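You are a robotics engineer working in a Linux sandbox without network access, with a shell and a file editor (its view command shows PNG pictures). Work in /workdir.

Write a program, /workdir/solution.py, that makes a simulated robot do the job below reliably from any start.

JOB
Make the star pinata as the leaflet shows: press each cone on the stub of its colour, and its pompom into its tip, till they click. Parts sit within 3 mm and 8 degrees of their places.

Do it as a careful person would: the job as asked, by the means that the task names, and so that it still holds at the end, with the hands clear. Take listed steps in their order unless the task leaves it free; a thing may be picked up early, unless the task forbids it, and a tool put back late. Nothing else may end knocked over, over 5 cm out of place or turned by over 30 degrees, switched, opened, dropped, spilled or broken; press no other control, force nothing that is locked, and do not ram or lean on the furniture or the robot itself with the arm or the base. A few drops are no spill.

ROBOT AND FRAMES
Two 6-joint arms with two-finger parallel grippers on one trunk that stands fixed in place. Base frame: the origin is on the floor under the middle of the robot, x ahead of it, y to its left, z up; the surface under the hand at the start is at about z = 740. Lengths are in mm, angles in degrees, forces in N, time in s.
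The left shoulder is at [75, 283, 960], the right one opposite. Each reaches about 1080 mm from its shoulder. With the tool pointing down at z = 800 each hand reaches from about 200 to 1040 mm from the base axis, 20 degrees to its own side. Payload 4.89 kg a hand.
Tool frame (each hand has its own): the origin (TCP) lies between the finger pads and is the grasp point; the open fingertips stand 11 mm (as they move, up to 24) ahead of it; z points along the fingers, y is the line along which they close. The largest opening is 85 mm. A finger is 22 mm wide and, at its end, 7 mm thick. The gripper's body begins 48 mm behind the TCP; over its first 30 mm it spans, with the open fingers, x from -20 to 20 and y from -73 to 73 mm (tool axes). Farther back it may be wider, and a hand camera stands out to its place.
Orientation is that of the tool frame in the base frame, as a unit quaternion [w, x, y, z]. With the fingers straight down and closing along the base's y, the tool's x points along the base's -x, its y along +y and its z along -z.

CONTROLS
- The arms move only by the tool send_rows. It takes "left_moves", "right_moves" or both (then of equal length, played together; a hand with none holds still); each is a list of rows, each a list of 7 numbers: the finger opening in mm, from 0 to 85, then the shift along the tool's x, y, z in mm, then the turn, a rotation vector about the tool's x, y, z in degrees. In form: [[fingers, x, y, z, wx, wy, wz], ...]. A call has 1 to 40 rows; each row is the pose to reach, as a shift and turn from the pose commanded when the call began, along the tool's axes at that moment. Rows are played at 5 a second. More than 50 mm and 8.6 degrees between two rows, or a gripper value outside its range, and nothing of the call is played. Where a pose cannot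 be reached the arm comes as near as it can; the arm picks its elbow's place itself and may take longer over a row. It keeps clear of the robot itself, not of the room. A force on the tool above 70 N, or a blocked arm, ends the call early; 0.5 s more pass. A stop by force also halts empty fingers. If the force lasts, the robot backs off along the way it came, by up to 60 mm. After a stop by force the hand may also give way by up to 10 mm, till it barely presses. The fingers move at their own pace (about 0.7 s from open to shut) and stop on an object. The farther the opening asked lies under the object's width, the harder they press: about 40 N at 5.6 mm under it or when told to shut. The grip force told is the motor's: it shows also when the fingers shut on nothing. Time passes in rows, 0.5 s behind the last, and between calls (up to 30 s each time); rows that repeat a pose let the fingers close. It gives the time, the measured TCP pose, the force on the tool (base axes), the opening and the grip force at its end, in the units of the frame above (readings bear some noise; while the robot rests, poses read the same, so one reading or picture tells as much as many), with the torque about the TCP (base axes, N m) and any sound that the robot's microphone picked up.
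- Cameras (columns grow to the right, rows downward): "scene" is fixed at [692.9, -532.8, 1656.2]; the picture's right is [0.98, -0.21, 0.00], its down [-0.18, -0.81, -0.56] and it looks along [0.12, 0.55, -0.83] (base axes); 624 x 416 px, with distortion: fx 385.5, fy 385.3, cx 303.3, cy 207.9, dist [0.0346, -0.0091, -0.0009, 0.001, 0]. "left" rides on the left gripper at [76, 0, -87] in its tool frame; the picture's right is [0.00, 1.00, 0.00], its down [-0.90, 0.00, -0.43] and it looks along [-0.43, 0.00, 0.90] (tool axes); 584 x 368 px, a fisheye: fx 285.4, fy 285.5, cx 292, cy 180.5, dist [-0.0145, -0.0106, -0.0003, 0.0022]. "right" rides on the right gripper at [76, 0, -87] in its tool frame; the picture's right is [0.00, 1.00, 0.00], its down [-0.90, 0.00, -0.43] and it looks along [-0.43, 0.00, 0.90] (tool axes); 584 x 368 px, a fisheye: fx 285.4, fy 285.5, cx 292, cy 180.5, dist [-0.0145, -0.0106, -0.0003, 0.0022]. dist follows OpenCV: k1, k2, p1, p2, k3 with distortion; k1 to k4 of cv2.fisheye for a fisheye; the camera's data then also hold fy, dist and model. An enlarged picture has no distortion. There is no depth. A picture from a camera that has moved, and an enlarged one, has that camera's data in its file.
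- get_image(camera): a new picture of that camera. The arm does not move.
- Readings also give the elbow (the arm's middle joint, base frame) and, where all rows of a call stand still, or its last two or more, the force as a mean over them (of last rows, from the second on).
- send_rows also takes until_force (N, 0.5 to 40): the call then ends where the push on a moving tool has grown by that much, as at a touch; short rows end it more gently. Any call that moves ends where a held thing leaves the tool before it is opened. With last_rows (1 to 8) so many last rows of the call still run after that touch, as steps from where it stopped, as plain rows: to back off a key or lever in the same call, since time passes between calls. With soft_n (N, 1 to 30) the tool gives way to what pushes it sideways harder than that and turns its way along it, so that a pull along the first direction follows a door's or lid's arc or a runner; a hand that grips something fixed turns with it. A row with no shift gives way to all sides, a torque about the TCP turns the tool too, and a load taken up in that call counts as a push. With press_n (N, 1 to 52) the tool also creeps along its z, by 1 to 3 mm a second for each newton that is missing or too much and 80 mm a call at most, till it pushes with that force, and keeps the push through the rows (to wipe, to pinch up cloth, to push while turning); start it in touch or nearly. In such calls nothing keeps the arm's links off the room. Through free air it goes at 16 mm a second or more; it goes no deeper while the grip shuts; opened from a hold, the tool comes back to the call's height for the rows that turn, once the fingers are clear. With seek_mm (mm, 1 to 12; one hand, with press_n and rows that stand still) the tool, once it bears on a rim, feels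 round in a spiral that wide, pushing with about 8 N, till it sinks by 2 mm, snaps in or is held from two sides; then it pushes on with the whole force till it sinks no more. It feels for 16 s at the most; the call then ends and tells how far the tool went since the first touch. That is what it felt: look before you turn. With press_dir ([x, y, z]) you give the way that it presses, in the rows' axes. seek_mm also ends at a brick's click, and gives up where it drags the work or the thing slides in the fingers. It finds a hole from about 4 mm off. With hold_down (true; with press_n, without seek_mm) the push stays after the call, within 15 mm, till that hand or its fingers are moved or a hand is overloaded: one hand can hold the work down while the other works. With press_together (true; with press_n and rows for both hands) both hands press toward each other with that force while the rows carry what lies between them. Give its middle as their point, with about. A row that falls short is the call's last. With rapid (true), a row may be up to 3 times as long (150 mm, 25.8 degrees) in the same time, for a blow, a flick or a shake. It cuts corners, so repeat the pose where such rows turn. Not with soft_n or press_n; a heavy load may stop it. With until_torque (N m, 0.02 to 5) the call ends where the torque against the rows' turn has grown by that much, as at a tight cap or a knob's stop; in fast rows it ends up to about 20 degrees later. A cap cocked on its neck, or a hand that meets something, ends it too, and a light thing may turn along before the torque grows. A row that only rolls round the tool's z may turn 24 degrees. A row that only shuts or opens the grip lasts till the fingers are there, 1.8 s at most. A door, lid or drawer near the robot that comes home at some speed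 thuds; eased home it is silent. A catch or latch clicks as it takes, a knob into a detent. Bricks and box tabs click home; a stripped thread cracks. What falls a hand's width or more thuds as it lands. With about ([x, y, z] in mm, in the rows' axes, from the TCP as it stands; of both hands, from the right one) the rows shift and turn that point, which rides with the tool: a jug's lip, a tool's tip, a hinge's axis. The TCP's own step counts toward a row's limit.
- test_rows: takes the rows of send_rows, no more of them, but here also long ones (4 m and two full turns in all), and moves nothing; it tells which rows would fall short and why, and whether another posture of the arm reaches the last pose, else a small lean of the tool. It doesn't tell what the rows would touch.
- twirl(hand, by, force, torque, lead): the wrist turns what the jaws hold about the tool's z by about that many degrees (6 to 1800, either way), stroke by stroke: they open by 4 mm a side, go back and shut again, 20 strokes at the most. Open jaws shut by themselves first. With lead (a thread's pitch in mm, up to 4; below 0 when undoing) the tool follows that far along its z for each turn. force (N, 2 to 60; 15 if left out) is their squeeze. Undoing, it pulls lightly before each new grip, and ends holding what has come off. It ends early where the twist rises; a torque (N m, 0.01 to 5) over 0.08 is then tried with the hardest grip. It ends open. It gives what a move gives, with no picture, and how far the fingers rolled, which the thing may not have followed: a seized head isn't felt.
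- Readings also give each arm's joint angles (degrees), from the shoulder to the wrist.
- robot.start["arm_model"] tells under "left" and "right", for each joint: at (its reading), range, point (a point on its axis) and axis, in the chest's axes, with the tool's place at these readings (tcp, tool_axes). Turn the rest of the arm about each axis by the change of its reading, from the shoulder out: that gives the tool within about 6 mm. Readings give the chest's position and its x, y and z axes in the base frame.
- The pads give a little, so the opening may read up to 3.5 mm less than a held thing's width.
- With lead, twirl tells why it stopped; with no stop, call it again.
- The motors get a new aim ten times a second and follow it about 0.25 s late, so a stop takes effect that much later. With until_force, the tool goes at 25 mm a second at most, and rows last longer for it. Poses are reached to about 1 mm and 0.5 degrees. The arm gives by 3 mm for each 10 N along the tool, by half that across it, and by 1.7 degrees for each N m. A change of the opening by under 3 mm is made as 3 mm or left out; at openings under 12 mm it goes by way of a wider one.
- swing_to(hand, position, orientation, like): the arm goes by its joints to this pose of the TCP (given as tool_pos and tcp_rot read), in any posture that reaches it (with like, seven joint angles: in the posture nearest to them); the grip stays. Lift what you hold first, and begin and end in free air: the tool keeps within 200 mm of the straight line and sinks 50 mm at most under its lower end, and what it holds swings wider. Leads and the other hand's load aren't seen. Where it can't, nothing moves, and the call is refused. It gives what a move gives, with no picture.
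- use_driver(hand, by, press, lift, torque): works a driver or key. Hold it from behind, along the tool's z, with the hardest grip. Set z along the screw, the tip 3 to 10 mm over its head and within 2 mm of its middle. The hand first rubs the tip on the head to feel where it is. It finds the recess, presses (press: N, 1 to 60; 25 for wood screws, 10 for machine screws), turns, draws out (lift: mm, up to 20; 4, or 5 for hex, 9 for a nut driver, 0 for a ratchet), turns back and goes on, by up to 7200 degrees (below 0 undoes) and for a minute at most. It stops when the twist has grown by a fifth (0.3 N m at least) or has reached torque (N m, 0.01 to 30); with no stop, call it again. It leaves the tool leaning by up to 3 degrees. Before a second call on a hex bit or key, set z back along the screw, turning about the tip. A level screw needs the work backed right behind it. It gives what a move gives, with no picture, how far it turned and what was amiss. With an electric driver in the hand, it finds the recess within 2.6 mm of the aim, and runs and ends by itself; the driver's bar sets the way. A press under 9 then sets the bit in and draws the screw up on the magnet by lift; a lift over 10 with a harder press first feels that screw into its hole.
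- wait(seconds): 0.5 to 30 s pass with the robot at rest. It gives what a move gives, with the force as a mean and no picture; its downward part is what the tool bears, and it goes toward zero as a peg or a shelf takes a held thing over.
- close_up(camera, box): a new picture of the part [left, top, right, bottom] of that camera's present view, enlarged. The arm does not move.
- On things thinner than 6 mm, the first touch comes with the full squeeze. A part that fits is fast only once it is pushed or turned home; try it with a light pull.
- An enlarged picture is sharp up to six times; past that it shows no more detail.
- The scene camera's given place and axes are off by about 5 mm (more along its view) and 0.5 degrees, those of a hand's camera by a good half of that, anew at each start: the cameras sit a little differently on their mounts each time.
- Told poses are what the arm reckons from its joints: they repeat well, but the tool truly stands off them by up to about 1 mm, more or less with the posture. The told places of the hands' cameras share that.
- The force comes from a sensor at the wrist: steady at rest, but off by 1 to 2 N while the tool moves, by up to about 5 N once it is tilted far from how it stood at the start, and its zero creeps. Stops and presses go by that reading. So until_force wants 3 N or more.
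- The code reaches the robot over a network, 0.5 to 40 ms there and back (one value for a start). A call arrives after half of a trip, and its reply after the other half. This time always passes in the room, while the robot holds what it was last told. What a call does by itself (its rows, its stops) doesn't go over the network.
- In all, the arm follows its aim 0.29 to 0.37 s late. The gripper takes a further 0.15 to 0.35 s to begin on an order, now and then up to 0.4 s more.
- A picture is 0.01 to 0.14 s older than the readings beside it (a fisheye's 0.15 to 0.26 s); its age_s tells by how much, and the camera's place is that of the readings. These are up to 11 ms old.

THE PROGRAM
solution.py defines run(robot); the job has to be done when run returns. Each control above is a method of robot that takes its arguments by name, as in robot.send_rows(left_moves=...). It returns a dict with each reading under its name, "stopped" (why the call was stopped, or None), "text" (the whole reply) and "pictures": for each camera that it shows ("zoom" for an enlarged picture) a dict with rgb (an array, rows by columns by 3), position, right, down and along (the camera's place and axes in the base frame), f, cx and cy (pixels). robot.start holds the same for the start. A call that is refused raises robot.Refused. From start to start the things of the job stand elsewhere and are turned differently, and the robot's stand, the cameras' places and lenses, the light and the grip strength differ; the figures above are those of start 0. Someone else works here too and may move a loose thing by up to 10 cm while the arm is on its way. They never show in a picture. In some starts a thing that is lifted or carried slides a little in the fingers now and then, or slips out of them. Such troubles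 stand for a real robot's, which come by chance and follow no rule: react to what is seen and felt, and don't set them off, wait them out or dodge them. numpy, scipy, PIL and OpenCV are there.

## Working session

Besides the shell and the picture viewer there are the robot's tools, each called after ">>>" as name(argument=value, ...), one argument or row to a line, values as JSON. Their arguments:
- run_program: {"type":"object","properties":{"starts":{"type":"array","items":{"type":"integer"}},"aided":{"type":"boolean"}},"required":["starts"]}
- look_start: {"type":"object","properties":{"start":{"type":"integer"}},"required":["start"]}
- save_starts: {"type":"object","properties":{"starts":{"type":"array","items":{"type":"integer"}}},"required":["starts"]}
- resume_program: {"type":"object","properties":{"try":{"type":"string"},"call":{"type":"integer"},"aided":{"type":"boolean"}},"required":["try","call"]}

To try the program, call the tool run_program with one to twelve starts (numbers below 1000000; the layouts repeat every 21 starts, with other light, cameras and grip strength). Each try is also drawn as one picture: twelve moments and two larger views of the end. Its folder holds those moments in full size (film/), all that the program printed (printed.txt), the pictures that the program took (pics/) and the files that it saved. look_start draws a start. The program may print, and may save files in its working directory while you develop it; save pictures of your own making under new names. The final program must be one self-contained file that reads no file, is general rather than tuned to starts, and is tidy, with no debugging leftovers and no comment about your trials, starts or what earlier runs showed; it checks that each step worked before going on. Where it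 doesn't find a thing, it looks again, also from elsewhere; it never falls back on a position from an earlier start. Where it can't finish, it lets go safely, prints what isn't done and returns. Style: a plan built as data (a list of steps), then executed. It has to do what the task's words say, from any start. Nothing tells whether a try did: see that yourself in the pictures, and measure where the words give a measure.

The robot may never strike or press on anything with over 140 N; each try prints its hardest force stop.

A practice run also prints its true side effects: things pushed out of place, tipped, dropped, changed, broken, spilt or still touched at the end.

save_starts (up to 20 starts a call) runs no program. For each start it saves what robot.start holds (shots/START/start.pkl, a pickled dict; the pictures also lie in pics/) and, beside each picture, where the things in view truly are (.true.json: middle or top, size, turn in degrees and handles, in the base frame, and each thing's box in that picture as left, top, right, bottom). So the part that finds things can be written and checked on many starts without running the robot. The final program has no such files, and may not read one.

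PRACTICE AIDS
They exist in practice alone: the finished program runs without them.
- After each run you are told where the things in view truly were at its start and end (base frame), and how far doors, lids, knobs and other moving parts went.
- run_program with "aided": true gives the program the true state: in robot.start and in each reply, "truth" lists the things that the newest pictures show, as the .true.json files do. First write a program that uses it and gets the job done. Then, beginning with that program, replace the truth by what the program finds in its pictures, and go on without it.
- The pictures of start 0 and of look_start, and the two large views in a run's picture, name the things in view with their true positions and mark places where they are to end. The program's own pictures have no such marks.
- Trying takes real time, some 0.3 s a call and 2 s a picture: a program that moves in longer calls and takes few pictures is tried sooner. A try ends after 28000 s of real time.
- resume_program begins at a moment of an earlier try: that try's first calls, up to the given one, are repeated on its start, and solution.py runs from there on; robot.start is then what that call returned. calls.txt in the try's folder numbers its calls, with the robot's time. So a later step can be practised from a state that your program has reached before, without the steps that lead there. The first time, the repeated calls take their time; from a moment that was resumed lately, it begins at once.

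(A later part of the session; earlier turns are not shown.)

```bash
cd /workdir && sed -n 1,300p src/60_work.py
```

```text
# ------------------------------------------------------------------ the work

def name_of(part):
    return f"the {part[1]} {part[0]}"


def middle_of(part, pose):
    return pose.p + pose.z * CONE[-1][0] / 2 * (part[0] == "cone")


def misfit(pose, seat, along=0.0):
    """How far a point on a part's axis lies beside its seat's axis, how far out the part is, and its lean."""
    return (norm(seat.inverse().apply(pose.p + along * pose.z)[:2]), float((pose.p - seat.p) @ seat.z), angle(pose.z, seat.z))


class Maker:
    """Carries out the plan's steps. A step raises Trouble unless it is seen or felt to have worked."""

    def __init__(self, robot):
        self.rig, self.world = Rig(robot), World()
        self.hands = list(self.rig.hands.values())
        self.overview = []  # the pictures of the last survey
        self.holder, self.spot = None, None  # the hand that holds the pot, the pot's place for the work
        self.lookout, self.watched = None, None  # from where the helper last watched a joint, and that joint

    # -------------------------------------------------------------- moving about

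    def solids_for(self, hand):
        return self.world.solids(hands=[self.rig.other(hand)])

    def go(self, hand, goal, opening=None, settle=1):
        """Takes a clear way to the goal; tells whether there was one."""
        route = find_route(hand, goal, hand.gap if opening is None else opening, self.solids_for(hand))
        if route:
            hand.opening = hand.opening if opening is None else opening
            if not hand.move(*route, settle=settle):
                raise Trouble(f"the {hand.side} hand was stopped on its way")
        return bool(route)

    def travel(self, hand, goal, opening=None, settle=1):
        """Goes to the goal, if need be after the other hand has made way."""
        if self.go(hand, goal, opening, settle):
            return
        other = self.rig.other(hand)
        if other is self.holder or other.load or not self.go(other, rest_pose(other)) or not self.go(hand, goal, opening, settle):
            raise Trouble(f"the {hand.side} hand finds no clear way")

    def park(self, hand):
        """Takes the hand out of the way, unless it is."""
        self.let_go(hand)
        if hand.pose.p[1] * hand.arm.side < 330 or hand.pose.p[2] < 1050:
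            self.travel(hand, rest_pose(hand), settle=0)

    def view_from(self, hand, target, wishes, **options):
        """Goes to the best place from which the camera sees the target; tells whether there was one."""
        places = viewpoints(hand, target, wishes, self.solids_for(hand), **options)
        return any(self.go(hand, pose, VIEWING, settle=2) for pose in itertools.islice(places, 6))

    # -------------------------------------------------------------- looking

    def survey(self):
        """Finds everything on the table, from further places too as long as something is missing."""
        self.overview = []
        for places in SURVEYS:
            for hand in self.hands:
                self.park(self.rig.other(hand))
                for x, y in places:
                    pose = Pose(np.array([x, y * hand.arm.side, 1150.0]), frame(heading(0, -86), heading(180)))
                    if self.go(hand, within_reach(hand.arm, pose), 85.0, settle=2):
                        self.overview.append(hand.look())
            if self.notice() and len(self.world.loose) + len(self.world.fitted) == len(PARTS):
                return
        if not self.notice():
            raise Trouble("the pot is not in sight")

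    def notice(self):
        """Reads the survey's pictures; tells whether they show the pot."""
        world = self.world
        pot = find_pot(self.overview, world.fitted, world.height)
        if pot is None:
            return False
        world.pot = pot
        world.leaflet = world.leaflet or find_leaflet(self.overview)
        world.table = find_table(self.overview) if world.table is None else world.table
        views = [view.without(world.covers()) for view in self.overview]
        found = {part: find_part(views, *part) for part in PARTS if part not in world.fitted}
        world.loose = {part: pose for part, (score, pose) in found.items() if score > 0.4}
        for kind in BOARDS:
            places = [pose.p for part, pose in world.loose.items() if part[0] == kind]
            near = world.boards[kind].p if kind in world.boards else np.median(places, axis=0) if places else None
            board = None if near is None else find_board(views, kind, near)
            if board:
                world.boards[kind] = board
        return world.table is not None

    def calibrate(self):
        """Learns how the hand cameras sit on their mounts, from views of the pot."""
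        world, views = self.world, []
        for hand in self.hands:
            self.park(self.rig.other(hand))
            side, home = hand.arm.side, azimuth_of(hand.arm.base - world.pot.p)
            for aside, rise, distance, roll in CALIBRATION:
                wishes = [(farther / 50 + higher / 10, heading(home + side * aside, rise + higher), distance + farther)
                          for farther in (0, 50) for higher in (0, 12)]
                if self.view_from(hand, world.pot.p, wishes, rolls=(side * roll,)):
                    views.append(hand.look(world.pot.p + 12 * UP, 88))
        pot, errors = fit_cameras(views, world.pot)
        agreeing = [view.side for view in views if pot_likeness(view, pot, []) > 0.88]
        if len(agreeing) < len(views) or any(agreeing.count(hand.side) < 3 for hand in self.hands):
            raise Trouble("the views of the pot do not agree")
        for hand in self.hands:
            hand.mount_error = errors[hand.side]
        for view in self.overview:
            view.correct(errors[view.side])
        world.height = pot.p[2]
        self.notice()
        world.pot = pot

    def locate_pot(self, hand):
        """Finds the pot anew from where the hand is."""
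        world = self.world
        view = hand.look(world.pot.p + 15 * UP, 135 if world.fitted else 95)
        pot = world.upright(world.pot)
        pot = slid(pot, fit_outlines([view], [pot_pieces(world.fitted)], lambda x: [slid(pot, x)], [5, 5, 5], (7, 3, 1.5)).x)
        if pot_likeness(view, pot, world.fitted) < 0.6:
            view = hand.look()
            pot = find_pot([view], world.fitted, world.height)
            if pot is None or pot_likeness(view, pot, world.fitted) < 0.6:
                raise Trouble("the pot is not where it was")
        world.pot = pot

    def locate(self, part, views):
        """Finds a loose part and its neighbours in close views; gives the views that agree on it."""
        world = self.world
        kind, colour = part
        shape = OUTLINE["cone" if kind == "cone" else "ball"]
        score, pose = find_part(views, *part, prior=world.loose[part])
        if len(views) > 1 and (score < 0.5 or any((likeness([view], pose.apply(shape), colour) or 1) < 0.45 for view in views)):
            return self.locate(part, views[-1:])
        if score < 0.5:
            return []
        world.loose[part] = pose
        for other, before in list(world.loose.items()):
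            if other != part and norm(before.p - pose.p) < 260:
                score, now = find_part(views, *other, prior=before)
                if score > 0.6 and norm(now.p - before.p) < 140:
                    world.loose[other] = now
            now = world.loose[other]
            if other[0] == "pompom" and norm(now.p - pose.p) < 60:
                world.loose[other] = resting_pompom(views, other[1], now.p)
        return views

    def measure(self, part, pose, hand):
        """Where a part at its joint lies, and where its seat is, by both cameras; the first is None if it isn't there."""
        world, (kind, colour) = self.world, part
        target = (world.joint(part) + middle_of(part, pose)) / 2
        views = [each.look(target, 80 if kind == "cone" else 45) for each in (hand, self.rig.other(hand))]
        if hand.load:
            pose = after_slip(views, part, pose, hand.pose)
        others = [each for each in world.fitted if each != part]
        pose, world.pot = fit_joint(views, part, pose, world.upright(world.pot), others)
        if (likeness(views, pose.apply(OUTLINE[kind]), colour) or 0) < 0.4:
            return None
        return pose

    # -------------------------------------------------------------- the pot

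    def hold(self, hand, azimuth):
        """Takes the pot by its top, with the camera towards the azimuth."""
        world = self.world
        tool, width, way = pot_grip(world, azimuth)
        if hand is self.holder:
            if angle(hand.pose.R[:, 0], tool.R[:, 0]) < 5:
                return
            self.holder = None
            hand.set_gap(width + 18)
            if not hand.move(tool, turn=20.0):
                raise Trouble("the hand was stopped at the pot")
        else:
            for _ in range(3):
                self.travel(hand, tool.shifted(way * UP), width + 18, settle=2)
                self.locate_pot(hand)
                tool = pot_grip(world, azimuth)[0]
                if norm((tool.p - hand.pose.p)[:2]) < 8:
                    break
            above = hand.pose
            if not hand.move(tool.shifted((way - 8) * UP), tool, step=5.0, until_force=7):
                hand.move(above)
                raise Trouble("the hand met something at the pot")
        hand.set_gap(width - SQUEEZE["cone"] if ("cone", TOP) in world.fitted else 0)
        self.holder = hand
        if not hand.grips or abs(hand.gap - width) > 4:
            raise Trouble("the fingers did not shut on the pot")

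    def let_go(self, hand):
        if hand is self.holder:
            _, width, way = pot_grip(self.world, 0)
            hand.set_gap(width + 18)
            self.holder = None
            hand.move(hand.pose.shifted(way * UP), step=25.0, settle=0)

    def shift_pot(self, hand, place, turn, azimuths):
        """Slides the pot to a place and turns it; the hand takes it with its camera towards one of the azimuths."""
        world, other = self.world, self.rig.other(hand)
        yaw = azimuth_of(world.pot.R[:, 0]) + turn
        self.let_go(other)
        swept = Solids()
        for share in np.linspace(0, 1, 13):
            swept.add_pot(slid(world.pot, np.r_[(place - world.pot.p)[:2], turn] * share), world.fitted)
        swept.balls += [np.r_[p, 125.0] for p in np.linspace(world.pot.p, place, 3) + 200 * UP]
        if swept.clearance(other.balls(other.pose, other.gap)) < 15:
            self.park(other)
        for azimuth in azimuths:
            tool = pot_grip(world, azimuth)[0]
            if follows(hand.arm, [tool] + pot_path(world.pot, place, turn, tool)):
                break
        else:
            raise Trouble("the pot is out of reach")
        self.hold(hand, azimuth)
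        turn += wrap(yaw - turn - azimuth_of(world.pot.R[:, 0]))
        grip, path = hand.pose.inverse().times(world.pot), pot_path(world.pot, place, turn, hand.pose)
        middle = len(path) // 2 if abs(turn) > 140 else 0  # a call's rows stay under half a turn
        done = hand.play(path[:middle]) and hand.play(path[middle:] + path[-1:] * 2)
        world.pot = world.upright(hand.pose.times(grip))
        if not done:
            raise Trouble("the pot would not move")
        self.locate_pot(hand)
        if norm((world.pot.p - place)[:2]) > 12 or abs(wrap(azimuth_of(world.pot.R[:, 0]) - yaw)) > 8:
            raise Trouble("the pot did not follow the hand")

    def station(self, kind):
        """Slides the pot to where both hands can work at it, clear of the parts of this kind."""
        world = self.world
        self.spot = choose_station(world, kind, self.hands)
        if self.spot is None:
            raise Trouble("there is no free place for the pot")
        if norm((self.spot - world.pot.p)[:2]) > 15:
            sides = [pose.p[1] - world.pot.p[1] for part, pose in world.loose.items() if part[0] == kind]
            hands = self.hands[::-1] if sum(sides) > 0 else self.hands
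            hand = next((hand for hand in hands if hand.arm.reaches(pot_grip(world, 180)[0].shifted(80 * UP))), hands[0])
            across = azimuth_of(self.spot - world.pot.p) + 90  # the fingers close along the slide
            azimuths = sorted((across, across + 180), key=lambda azimuth: abs(wrap(azimuth - 180))) + [180]
            self.shift_pot(hand, self.spot, 0.0, azimuths)

    def present(self, part, hand):
        """The other hand turns the part's joint towards this hand, and gets ready to watch it."""
        world, helper, side = self.world, self.rig.other(hand), hand.arm.side
        self.let_go(hand)
        if self.spot is None or norm((self.spot - world.pot.p)[:2]) > 25:
            self.station(part[0])
        if part[1] != TOP:
            turn = wrap(side * SERVING + 60 * RING.index(part[1]) - azimuth_of(world.pot.R[:, 0]))
            azimuths = [180 - turn / 2 + aside for aside in (0, 30, -30, 60, -60, 90, -90)]
            if helper is self.holder:
                azimuths.insert(0, azimuth_of(helper.pose.R[:, 0]))
            if abs(turn) > 6:
                self.shift_pot(helper, world.pot.p, turn, azimuths)
        self.let_go(helper)
        self.watch(part, hand)

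    def watch(self, part, hand):
        """Takes the other hand to where its camera sees the part's joint from the side, unless it is there."""
        helper, joint, wishes = self.rig.other(hand), self.world.joint(part), watching_wishes(part, hand.arm.side)
        if self.lookout and norm(joint - self.watched) < 12:
            if norm(self.lookout.p - helper.pose.p) < 5 or self.go(helper, self.lookout, VIEWING, settle=2):
                return
        if not self.view_from(helper, joint, wishes, rolls=(0, 45, -45)):
            if not hand.load:
                self.park(hand)
            if not self.view_from(helper, joint, wishes):
                raise Trouble("there is no place to watch from")
        self.lookout, self.watched = helper.pose, joint

    # -------------------------------------------------------------- the parts

    def look_for(self, part, hand, views):
        """Adds a picture from where the hand is to the views of a loose part, and finds it in them."""
        world = self.world
        close = hand.look(middle_of(part, world.loose[part]), 85 if part[0] == "cone" else 50)
        views = self.locate(part, views[-2:] + [close.without(world.covers())])
        if not views and not self.locate(part, [hand.look().without(world.covers())]):
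            raise Trouble(f"{name_of(part)} is not where it was")
        return views

    def approach(self, part, hand, helper):
        """Brings the hand before a loose part, looking till it is sure of it; gives the grasp, or None."""
        world, views, grasp = self.world, [], None
        for _ in range(6):
            pose = world.loose[part]
            if grasp and not self.go(hand, grasp.tool.backed(APPROACH), grasp.opening, settle=2):
                world.failed.append(grasp.tool)
                grasp = None
            if not grasp:
                wishes = [wish for wish in finding_wishes(part[0], pose, hand.arm)
                          if all(angle(wish[1], view.camera.p - pose.p) > 25 for view in views)]
                if not self.view_from(hand, middle_of(part, pose), wishes):
                    return None
            before, views = grasp, self.look_for(part, hand, views)
```

```bash
cd /workdir && sed -n 300,545p src/60_work.py
```

```text
            before, views = grasp, self.look_for(part, hand, views)
            grasp = choose_grasp(world, part, world.loose[part], hand, helper, steady=bool(before)) if views else None
            if len(views) > 1:
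                if grasp is None:
                    return None
                ready = grasp.tool.backed(APPROACH)
                if norm(ready.p - hand.pose.p) < 30 and norm(spin_of(ready.R.T @ hand.pose.R)) < 25:
                    self.travel(hand, ready, grasp.opening, settle=0)
                    return grasp
        raise Trouble(f"the views of {name_of(part)} do not agree")

    def take(self, part, hand, grasp):
        """Goes in, shuts the fingers on the part and lifts it."""
        world, ready = self.world, hand.pose
        hand.move(grasp.tool, step=5.0, until_force=5)
        if norm(hand.pose.p - grasp.tool.p) < 2.5:
            load = load_pose(hand.pose, world.loose[part])
            width = pinched_width(part[0], load)
            hand.set_gap(width - SQUEEZE[part[0]])
            if hand.grips and abs(hand.gap - width) < 3.5:
                hand.load = (part, load)
                del world.loose[part]
                hand.move(hand.pose.shifted(LIFT * UP), step=14.0, settle=0)
                return self.check_load(hand)
            hand.set_gap(max(grasp.opening, hand.gap + 6))
        world.failed.append(grasp.tool)
        hand.move(ready, step=15.0)
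        raise Trouble(f"the fingers did not get round {name_of(part)}")

    def check_load(self, hand):
        """Makes sure that the hand still has its load; a grip that has slackened is taken up."""
        if not hand.grips:
            hand.set_gap(hand.gap - SQUEEZE["cone"])
        if not hand.grips:
            part, hand.load = hand.load[0], None
            raise Trouble(f"{name_of(part)} slipped out of the fingers")

    def release(self, hand):
        """Lets go of the load and backs off; gives the pose at which it was left."""
        pose, hand.load = hand.pose.times(hand.load[1]), None
        hand.set_gap(hand.gap + RELEASE + 1)
        hand.move(hand.pose.backed(APPROACH), step=14.0, settle=0)
        return pose

    def put_down(self, hand, worker):
        """Lays the held part on a free spot where the worker can take it well."""
        world, part = self.world, hand.load[0]
        for tool in itertools.islice(landing_poses(world, hand, worker), 6):
            if self.go(hand, tool.shifted(25 * UP)):
                self.check_load(hand)
                hand.move(tool.shifted(-5 * UP), step=3.0, settle=0, until_force=4)
                world.loose[part] = self.release(hand)
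                return
        raise Trouble(f"there is no place to put {name_of(part)} down")

    def fetch(self, part, hand):
        """Takes the part so that it can be set on; one that lies badly is first laid elsewhere."""
        world, helper = self.world, self.rig.other(hand)
        for _ in range(4):
            grasp = self.approach(part, hand, helper)
            if grasp:
                self.take(part, hand, grasp)
                if grasp.direct:
                    return
                self.put_down(hand, hand)
            else:
                self.free(part, hand)
                self.present(part, hand)
        raise Trouble(f"{name_of(part)} can't be taken well")

    def free(self, part, worker):
        """Gets a part that the worker can't take into the open, or else one of its neighbours out of the way."""
        world, helper = self.world, self.rig.other(worker)
        self.park(helper)

        def apart(other):
            return norm(middle_of(other, world.loose[other]) - middle_of(part, world.loose[part]))

        near = [other for other in sorted(world.loose, key=apart) if apart(other) < 130]
        for other, hand in itertools.product(near[:4], (worker, helper)):
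            if choose_grasp(world, other, world.loose[other], hand):
                self.park(self.rig.other(hand))
                grasp = self.approach(other, hand, None)
                if grasp:
                    self.take(other, hand, grasp)
                    return self.put_down(hand, worker)
        self.spot = None
        raise Trouble(f"{name_of(part)} is out of the fingers' reach")

    def line_up(self, part, hand):
        """Brings the held part before its joint, correcting by both cameras; gives the tool's pose for its seat."""
        world, helper, kind = self.world, self.rig.other(hand), part[0]
        lead, near, tolerance = (0.0, STANDOFF, 3.0) if kind == "cone" else (-PEG_END, 5.0, 1.0)
        setting, aligned = None, False
        for standoff in [STANDOFF] + [near] * 6:
            setting = setting_pose(world, part, hand.load[1], hand, helper, hand.gap + RELEASE + 1, setting and hand.pose)
            if setting is None:
                raise Trouble(f"{name_of(part)} lies badly in the fingers")
            goal = setting[1].shifted(world.seat(part).z * (OVERLAP[kind] + standoff))
            if aligned:
                hand.move(goal, step=4.0, turn=3.0)
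                return setting[1]
            self.travel(hand, goal, settle=2)
            self.check_load(hand)
            pose = self.measure(part, hand.pose.times(hand.load[1]), hand)
            if pose is None:
                raise Trouble(f"{name_of(part)} is not seen in the fingers")
            hand.load = (part, load_pose(hand.pose, pose))
            beside, out, lean = misfit(pose, world.seat(part), lead)
            aligned = beside < tolerance and lean < 4 and abs(out - OVERLAP[kind] - near) < 4
        raise Trouble(f"{name_of(part)} does not line up")

    def set_on(self, part, hand):
        """Slides the held part on, presses it till it clicks, and only then lets go of it."""
        world = self.world
        for _ in range(3):
            self.watch(part, hand)
            tool = self.line_up(part, hand)
            before, clicks = hand.pose, self.rig.clicks
            hand.move(tool, step=2.5, until_force=5)
            pose = self.measure(part, hand.pose.times(hand.load[1]), hand)
            out = misfit(pose, world.seat(part))[1] if pose else math.inf
            if self.rig.clicks == clicks and out < 6:
                self.press(part, hand, out)
            if self.rig.clicks > clicks:
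                world.fitted.append(part)
                self.release(hand)
                return
            hand.move(before, step=4.0)
        raise Trouble(f"{name_of(part)} does not click")

    def press(self, part, hand, out):
        """Pushes the held part, which is so far out, till it clicks; the other hand pushes on the far side of the pot."""
        rig, helper = self.rig, self.rig.other(hand)
        axis = self.world.seat(part).z
        ways = {hand: -axis}
        if part[1] != TOP:
            tool = backing_pose(self.world, part, helper, hand)
            if tool is None:
                raise Trouble("there is no room behind the pot")
            self.travel(helper, tool.backed(8), 0.0, settle=0)
            helper.move(tool.backed(-1), step=2.0, until_force=3)
            ways[helper] = tool.z
        clicks, start, rest = rig.clicks, hand.pose.p, {each: each.force for each in ways}

        def push_with(force, most):
            lacking = {each: force - (rest[each] - each.force) @ way for each, way in ways.items()}
            rig.nudge({each: way * min(lacking[each] * GIVE, most) for each, way in ways.items()})

        for force in PUSHES:
            push_with(force, 3.5)
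            if rig.clicks > clicks or (start - hand.pose.p) @ axis > out + 4:
                break
        push_with(0, 0)
        if helper in ways:
            helper.move(helper.pose.backed(CLEAR), step=20.0, settle=0)

    def check(self, part, hand):
        """Makes sure by eye that a part that has clicked sits at its place."""
        world, (kind, colour) = self.world, part
        for again in (False, True):
            middle = middle_of(part, world.seat(part))
            if again and not self.view_from(hand, middle, finding_wishes(kind, world.seat(part), hand.arm)):
                break
            view = hand.look(middle, 110 if kind == "cone" else 60)
            others = [each for each in world.fitted if each != part]
            pose, pot = fit_joint([view], part, world.seat(part), world.upright(world.pot), others)
            beside, out, lean = misfit(pose, pot.times(stub_pose(colour, SEAT[kind])))
            seen = (likeness([view], pose.apply(OUTLINE[kind]), colour) or 0) > 0.55
            if seen and math.hypot(beside, out) < 4 and (kind == "pompom" or lean < 8):
                world.pot = world.upright(pot)
                return
        if not seen:
            world.fitted.remove(part)
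        raise Trouble(f"{name_of(part)} is not seen at its place")

    def fit(self, kind, colour):
        """Puts one part on and presses it till it clicks."""
        world, part = self.world, (kind, colour)
        if part not in world.fitted + list(world.loose):
            raise Trouble(f"{name_of(part)} is not in sight")
        hand = self.hands[bool(world.loose.get(part, world.pot).p[1] < world.pot.p[1])]
        if part not in world.fitted:
            self.present(part, hand)
            self.fetch(part, hand)
            self.set_on(part, hand)
        self.check(part, hand)

    def inspect(self):
        """Looks once more at the finished star."""
        world, missing = self.world, set(PARTS)
        for hand in self.hands:
            self.park(self.rig.other(hand))
            home = azimuth_of(hand.arm.base - world.pot.p)
            wishes = [(abs(rise - 62) / 20 + distance / 200, heading(home, rise), distance) for rise in (62, 50) for distance in (400, 340)]
            if self.view_from(hand, world.pot.p + 40 * UP, wishes, rolls=(0,)):
                self.locate_pot(hand)
                view = hand.look(world.pot.p + 40 * UP, 200)
                missing -= {part for part in PARTS if (likeness([view], world.seat(part).apply(OUTLINE[part[0]]), part[1]) or 0) > 0.3}
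        if missing:
            raise Trouble(" and ".join(map(name_of, sorted(missing))) + " can't be seen on the star")

    # -------------------------------------------------------------- after trouble

    def clear_hands(self):
        """Leaves both hands empty and out of the way."""
        for hand in self.hands:
            if hand.load and not hand.grips:
                hand.load = None
            if hand.load:
                self.put_down(hand, hand)
        for hand in sorted(self.hands, key=lambda hand: hand is self.holder):
            self.park(hand)

    def recover(self):
        self.clear_hands()
        self.survey()


def carry_out(maker, step):
    """Tries a step, after trouble again with a fresh look; tells whether it worked."""
    name, *arguments = step
    for attempt in range(ATTEMPTS):
        try:
            if attempt:
                maker.recover()
            getattr(maker, name)(*arguments)
            return True
        except Trouble as trouble:
            print(f"{' '.join(step)}: {trouble}")
    return False


def run(robot):
    maker = Maker(robot)
    left = list(itertools.dropwhile(lambda step: carry_out(maker, step), PLAN))
    try:
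        maker.clear_hands()
    except Trouble as trouble:
        print(f"The hands are not clear: {trouble}")
    print("Not done: " + ", ".join(" ".join(step) for step in left) if left else "The star pinata is finished.")
```

```bash
cd /workdir && cat build.sh work/dev_tail.py work/lib.py work/replay.py work/sub.py
```

```text
#!/bin/bash
# build.sh            -> final solution.py
# build.sh dev [state.pkl|-] [steps python list] [attempts] -> with logging / resume
cd /workdir; cat src/*.py > solution.py
if [ "$1" = dev ]; then
  cat work/dev_tail.py >> solution.py
  if [ -n "$2" ] && [ "$2" != - ]; then python -c "
import sys,base64,zlib,pickle
b=open('$2','rb').read(); print('RESUME = %r'%base64.b64encode(zlib.compress(b))); print('resume at call',pickle.loads(b)['n'],file=sys.stderr)" >> solution.py; fi
  [ -n "$3" ] && [ "$3" != - ] && echo "STEPS = $3" >> solution.py
  [ -n "$4" ] && echo "ATTEMPTS = $4" >> solution.py
fi
python -m pyflakes solution.py 2>/dev/null; python -c "compile(open('/workdir/solution.py').read(),'s','exec')"; wc -l solution.py


# ================================================================== development wrapper (not part of the program)
import base64, pickle, time, traceback, zlib
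np.set_printoptions(precision=1, suppress=True, linewidth=200)
DEV = dict(n=0, depth=0, replies=[], truth={}, maker=None)
RESUME = None
STEPS = None


def plain(x):
    if isinstance(x, Pose): return ("__pose", x.p, x.R)
    if isinstance(x, dict): return {k: plain(v) for k, v in x.items()}
    if isinstance(x, (list, tuple)): return type(x)(plain(v) for v in x) if type(x) in (list, tuple) else [plain(v) for v in x]
    return x


def unplain(x):
    if isinstance(x, tuple) and len(x) == 3 and isinstance(x[0], str) and x[0] == "__pose": return Pose(x[1], x[2])
    if isinstance(x, dict): return {k: unplain(v) for k, v in x.items()}
    if type(x) in (list, tuple): return type(x)(unplain(v) for v in x)
    return x


def snapshot(m):
    return plain(dict(world=dict(vars(m.world)), holder=m.holder and m.holder.side, clicks=m.rig.clicks,
                      maker={k: v for k, v in vars(m).items() if k not in ("rig", "world", "hands", "overview", "holder")},
                      state={k: v for k, v in m.rig.state.items() if k not in ("pictures", "truth", "text")},
                      hands={h.side: dict({k: v for k, v in vars(h).items() if k not in ("rig", "arm", "lens")},
                                          lens=dict(h.lens, rgb=h.lens["rgb"].shape)) for h in m.hands}))


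def restore(robot, snap):
    snap = unplain(snap)
    for side, h in snap["hands"].items():
        h["lens"]["rgb"] = np.zeros(h["lens"]["rgb"], np.uint8)

    class Proxy:
        start = dict(snap["state"], pictures={s: h["lens"] for s, h in snap["hands"].items()})
        def __getattr__(self, name): return getattr(robot, name)
    m = Maker(Proxy())
    vars(m.world).update(snap["world"]); vars(m).update(snap["maker"]); m.rig.clicks = snap["clicks"]
    for side, h in snap["hands"].items(): vars(m.rig.hands[side]).update(h)
    m.holder = snap["holder"] and m.rig.hands[snap["holder"]]
    return m


def log(*a): print("  " * DEV["depth"] + " ".join(str(x) for x in a))


def brief(x):
    if isinstance(x, Grasp): return f"Grasp(cost {x.cost:.1f} {brief(x.tool)} open {x.opening:.0f} direct {x.direct})"
    if isinstance(x, Pose): return f"<{x.p} z az {azimuth_of(x.z):.1f} tilt {angle(x.z, UP):.1f} x az {azimuth_of(x.R[:, 0]):.1f}>"
    if isinstance(x, Hand): return x.side
    if isinstance(x, View): return f"view{getattr(x, 'n', '')}"
    if isinstance(x, (list, tuple)): return "(" + ", ".join(brief(v) for v in x[:4]) + (", ..." if len(x) > 4 else "") + ")"
    if isinstance(x, (float, np.floating)): return f"{x:.2f}"
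    return str(x)


_call = Rig.call
def call(self, name, **a):
    r = _call(self, name, **a)
    DEV["n"] += 1
    DEV["replies"].append((DEV["n"], name, a, {k: ({c: {q: w for q, w in p.items() if q != "rgb"} for c, p in v.items()} if k == "pictures" else v) for k, v in r.items()}))
    for t in r.get("truth", []): DEV["truth"][t["name"]] = (DEV["n"], t)
    if name == "send_rows":
      for side in [q for q in ("left", "right") if q + "_moves" in a]:
        rows = a[side + "_moves"]
        opts = {k: v for k, v in a.items() if not k.endswith("_moves") and k != "press_dir"}
        notes = [l for l in r["text"].splitlines() if not l.startswith(("clock", "left_", "right_", "chest", "left joints", "right joints"))]
        log(f"#{DEV['n']} t{r['clock']:.0f} {side[0].upper()} {len(rows)} rows {opts or ''} -> {np.array(r[side + '_tool_pos'])} F{np.array(r[side + '_force'])} gap {r[side + '_finger_gap']}/{r[side + '_gripper_force']:.0f} of {rows[-1][0]:.1f}", *[n[:150] for n in notes])
    else:
        log(f"#{DEV['n']} {name} {a.get('camera', '')}")
    return r
Rig.call = call

_init = View.__init__
def init(self, *a):
    _init(self, *a); self.n = DEV["n"]
View.__init__ = init


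def truth_of(name):
    n, t = DEV["truth"].get(name, (None, None))
    return "" if t is None else f"[truth #{n} {np.array(t['centre'])} tilt {t['tilt']} yaw {t['yaw']}]"


def traced(f, after=None, quiet=False):
    def g(*a, **k):
        if not quiet: log(f.__name__, *[brief(x) for x in a if not isinstance(x, Maker)]); DEV["depth"] += 1
        t = time.process_time()
        try: r = f(*a, **k)
        finally: DEV["depth"] -= not quiet
        if after: log("=", f.__name__, after(r, *a), f"({time.process_time() - t:.1f}s)")
        return r
    g.__name__ = f.__name__
    return g


def pot_line(r, m, *a):
    return f"{m.world.pot.p} yaw {wrap(azimuth_of(m.world.pot.R[:, 0]) - 120):.1f} " + truth_of("papered pinata pot")


def part_line(part, pose):
    return f"{part[1]} {part[0]} mid {pose.p + pose.z * (45.9 if part[0] == 'cone' else -7)} az {azimuth_of(pose.z):.0f} tilt {angle(pose.z, UP):.0f} " + truth_of(f"{part[1]} {part[0]}")


for _n in ("survey", "station", "present", "fetch", "take", "put_down", "free", "set_on", "press", "check", "watch", "hold", "recover", "inspect"):
    setattr(Maker, _n, traced(getattr(Maker, _n)))
Maker.calibrate = traced(Maker.calibrate, lambda r, m: f"{m.world.height:.1f} " + " ".join(str(h.mount_error * [1, 1, 1, 10, 10, 10]) for h in m.hands))
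Maker.notice = traced(Maker.notice, lambda r, m: "no pot" if not r else pot_line(r, m) + "".join("\n        " + part_line(*i) for i in m.world.loose.items())
                      + "".join(f"\n        {k} board {brief(b)} " + truth_of(k + " board") for k, b in m.world.boards.items())
                      + f"\n        leaflet {m.world.leaflet and brief(m.world.leaflet[0])}", True)
Maker.locate_pot = traced(Maker.locate_pot, pot_line, True)
Maker.locate = traced(Maker.locate, lambda r, m, part, views: f"{len(r)}/{len(views)} views " + part_line(part, m.world.loose[part])
                      + " like " + brief([likeness([v], m.world.loose[part].apply(OUTLINE["cone" if part[0] == "cone" else "ball"]), part[1]) for v in views]), True)
Maker.measure = traced(Maker.measure, lambda r, m, part, pose, hand: "unseen" if r is None else
                       f"in seat frame {m.world.seat(part).inverse().apply(r.p)} lean {angle(r.z, m.world.seat(part).z):.1f}"
                       + (f" peg {m.world.seat(part).inverse().apply(r.p - PEG_END * r.z)}" if part[0] == "pompom" else "")
                       + f" moved {r.p - pose.p} {angle(r.z, pose.z):.1f} | " + part_line(part, r) + " | pot " + pot_line(r, m), True)
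pot_likeness = traced(pot_likeness, lambda r, *a: brief(r), True)
choose_grasp = traced(choose_grasp, lambda r, w, part, pose, *a: brief(r) + ("" if r is None else " load " + brief(load_pose(r.tool, pose))), True)
_route = find_route
def find_route(*a):
    t = time.process_time(); r = _route(*a); t = time.process_time() - t
    if r is None or t > 1: log("= find_route", r and len(r), f"({t:.1f}s)")
    return r

_carry_out = carry_out
def carry_out(maker, step):
    index = PLAN.index(step)
    print(f"==== step {index} {step} after call {DEV['n']}")
    if not DEV.get("offline"):
        pickle.dump(dict(snapshot(maker), n=DEV["n"], index=index), open(f"state_{index:02d}.pkl", "wb"))
    return _carry_out(maker, step)


_run = run
def run(robot):
    global Maker
    first = 0
    if RESUME:
        snap = pickle.loads(zlib.decompress(base64.b64decode(RESUME)))
        maker, first, DEV["n"] = restore(robot, snap), snap["index"], snap["n"]
    else:
        maker = Maker(robot)
        for t in robot.start.get("truth", []): DEV["truth"][t["name"]] = (0, t)
    DEV["maker"] = maker
    try:
        if "experiment" in globals():
            maker.rig.state.update({k: v for k, v in robot.start.items() if k != "pictures"})
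            return experiment(maker)
        steps = PLAN[first:] if STEPS is None else [PLAN[i] for i in STEPS]
        left = list(itertools.dropwhile(lambda step: carry_out(maker, step), steps))
        if not DEV.get("offline"):
            index = PLAN.index(steps[-1]) + 1
            pickle.dump(dict(snapshot(maker), n=DEV["n"], index=index), open(f"state_{index:02d}.pkl", "wb"))
        if STEPS is None: maker.clear_hands()
        print("LEFT", left)
    except Exception:
        print(traceback.format_exc())
    finally:
        if not DEV.get("offline"): pickle.dump(DEV["replies"], open("replies.pkl", "wb"))


_fit_joint = fit_joint
def fit_joint(views, part, pose, pot, fitted):
    r = _fit_joint(views, part, pose, pot, fitted)
    if len(views) == 1: log("= fit_joint", brief(misfit(r[0], r[1].times(stub_pose(part[1], SEAT[part[0]])))), "pot moved", r[1].p - pot.p)
    log("  like", brief([likeness([v], r[0].apply(OUTLINE[part[0]]), part[1]) for v in views]))
    return r
import pickle,sys,time,glob
_src=''.join(open(f).read() for f in sorted(glob.glob('/workdir/src/*.py')))
exec(compile(_src,'solution','exec'))
D=pickle.load(open('/workdir/runs/011_start0/data.pkl','rb'))
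ERR={'left':np.zeros(6),'right':np.zeros(6)}
def mk(s):
    v=View(s['pic'],s['side'],ERR[s['side']])
    for side,(pose,gap) in s['poses'].items():
        v.hide(Pose(*pose),finger_boxes(gap)+BODY_BOXES[:1 if side==s['side'] else 4],s['target'])
    return v
def draw(v,bodies,col=(255,255,255)):
    im=(v.rgb[...,::-1]*255).astype(np.uint8).copy()
    im[v.hidden>0]//=2
    for pts in bodies:
        h=cv2.convexHull(np.clip(v.project(pts),-1e4,1e4).astype(np.float32))
        cv2.polylines(im,[np.round(h*8).astype(np.int32)],True,col,1,cv2.LINE_AA,3)
    return im
def sheet(ims,cols,name='/workdir/work/t.png',size=None):
    if size: ims=[cv2.resize(i,(size,size),interpolation=cv2.INTER_AREA) for i in ims]
    ims=list(ims)
    while len(ims)%cols: ims.append(np.zeros_like(ims[0]))
    cv2.imwrite(name,np.vstack([np.hstack(ims[i:i+cols]) for i in range(0,len(ims),cols)]))
np.set_printoptions(precision=2,suppress=True,linewidth=170)
import json
def truth(s):
    T={}
    for c in ['scene','left','right']:
        for t in json.load(open(f'/workdir/shots/{s}/pics/000_{c}.true.json'))['things']: T[t['name']]=t
    return T
def start_views(s):
    st=pickle.load(open(f'/workdir/shots/{s}/start.pkl','rb')); out=[]
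    for side in ('left','right'):
        p=st['pictures'][side]; f=330.; W,H=1100,700; c=(W/2,H/2-60)
        K=np.array([[p['f'],0,p['cx']],[0,p['fy'],p['cy']],[0,0,1]])
        # a virtual camera that looks 15 degrees further ahead
        Rv=spin([-14,0,0]); cam=camera_pose(p); 
        m1,m2=cv2.fisheye.initUndistortRectifyMap(K,np.array(p['dist'],float),Rv.T,np.array([[f,0,c[0]],[0,f,c[1]],[0,0,1]]),(W,H),cv2.CV_32FC1)
        R=cam.R@Rv
        v=View(dict(rgb=cv2.remap(p['rgb'],m1,m2,cv2.INTER_CUBIC),position=p['position'],right=R[:,0],down=R[:,1],along=R[:,2],f=f,cx=c[0],cy=c[1]),side,np.zeros(6))
        v.hidden[cv2.remap(np.ones(p['rgb'].shape[:2],np.uint8),m1,m2,cv2.INTER_NEAREST)==0]=1
        w,x,y,z=st[side+'_tcp_rot']
        v.hide(Pose(np.array(st[side+'_tool_pos']),Rotation.from_quat([x,y,z,w]).as_matrix()),finger_boxes(85)+BODY_BOXES[:1],None)
        out.append(v)
    return out
exec(open('/workdir/work/lib.py').read())
import os
def unplain(x):
    if isinstance(x, tuple) and len(x) == 3 and isinstance(x[0], str) and x[0] == "__pose": return Pose(x[1], x[2])
    if isinstance(x, dict): return {k: unplain(v) for k, v in x.items()}
    if type(x) in (list, tuple): return type(x)(unplain(v) for v in x)
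    return x
class Run:
    def __init__(s,name):
        s.dir=f'/workdir/runs/{name}'
        s.rep={n:(nm,a,r) for n,nm,a,r in pickle.load(open(s.dir+'/replies.pkl','rb'))}
        s.pic=dict(zip([n for n in sorted(s.rep) if s.rep[n][0]=='close_up'][::-1],sorted(glob.glob(s.dir+'/pics/*_zoom.png'),key=lambda f:int(os.path.basename(f).split('_')[0]))[::-1]))
        s.states=[unplain(pickle.load(open(f,'rb'))) for f in sorted(glob.glob(s.dir+'/state_*.pkl'))]
        s.err={k:h['mount_error'] for k,h in s.states[-1]['hands'].items()}
        s.notes=unplain(pickle.load(open(s.dir+'/notes.pkl','rb'))) if os.path.exists(s.dir+'/notes.pkl') else []
    def hand(s,side,n):
        st=next((s.rep[k][2] for k in range(n,0,-1) if k in s.rep and side+'_tool_pos' in s.rep[k][2]),None) or s.states[0]['state']
        w,x,y,z=st[side+'_tcp_rot']
        return Pose(np.array(st[side+'_tool_pos']),Rotation.from_quat([x,y,z,w]).as_matrix()),st[side+'_finger_gap']
    def view(s,n,target=None):
        nm,a,r=s.rep[n]; side=a['camera']
        v=View(dict(r['pictures']['zoom'],rgb=cv2.imread(s.pic[n])[...,::-1]),side,s.err[side]); v.n=n
        for q in ('left','right'):
            pose,gap=s.hand(q,n); v.hide(pose,finger_boxes(gap)+BODY_BOXES[:1 if q==side else 4],target)
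        return v
    def truth(s,n,name):
        for k in range(n,0,-1):
            for t in (s.rep[k][2].get('truth',[]) if k in s.rep else []):
                if t['name']==name: return t
    def state(s,n): return [x for x in s.states if x['n']<n][-1]
def show_edges(v,pieces,reach=1.2):
    im=draw(v,[p for p,c in pieces])
    for i in range(len(pieces)):
        h=v.edges(pieces,i,reach)
        if h:
            for e in h[4]: cv2.circle(im,tuple(np.round(e).astype(int)),2,(0,0,255),-1)
    return im
def sub(path, old, new):
    path='/workdir/src/'+{'h':'10_head','s':'20_space','v':'30_view','f':'40_find','p':'50_plan','w':'60_work'}[path]+'.py'
    s=open(path).read(); assert s.count(old)==1,(path,old,s.count(old)); open(path,'w').write(s.replace(old,new))
```

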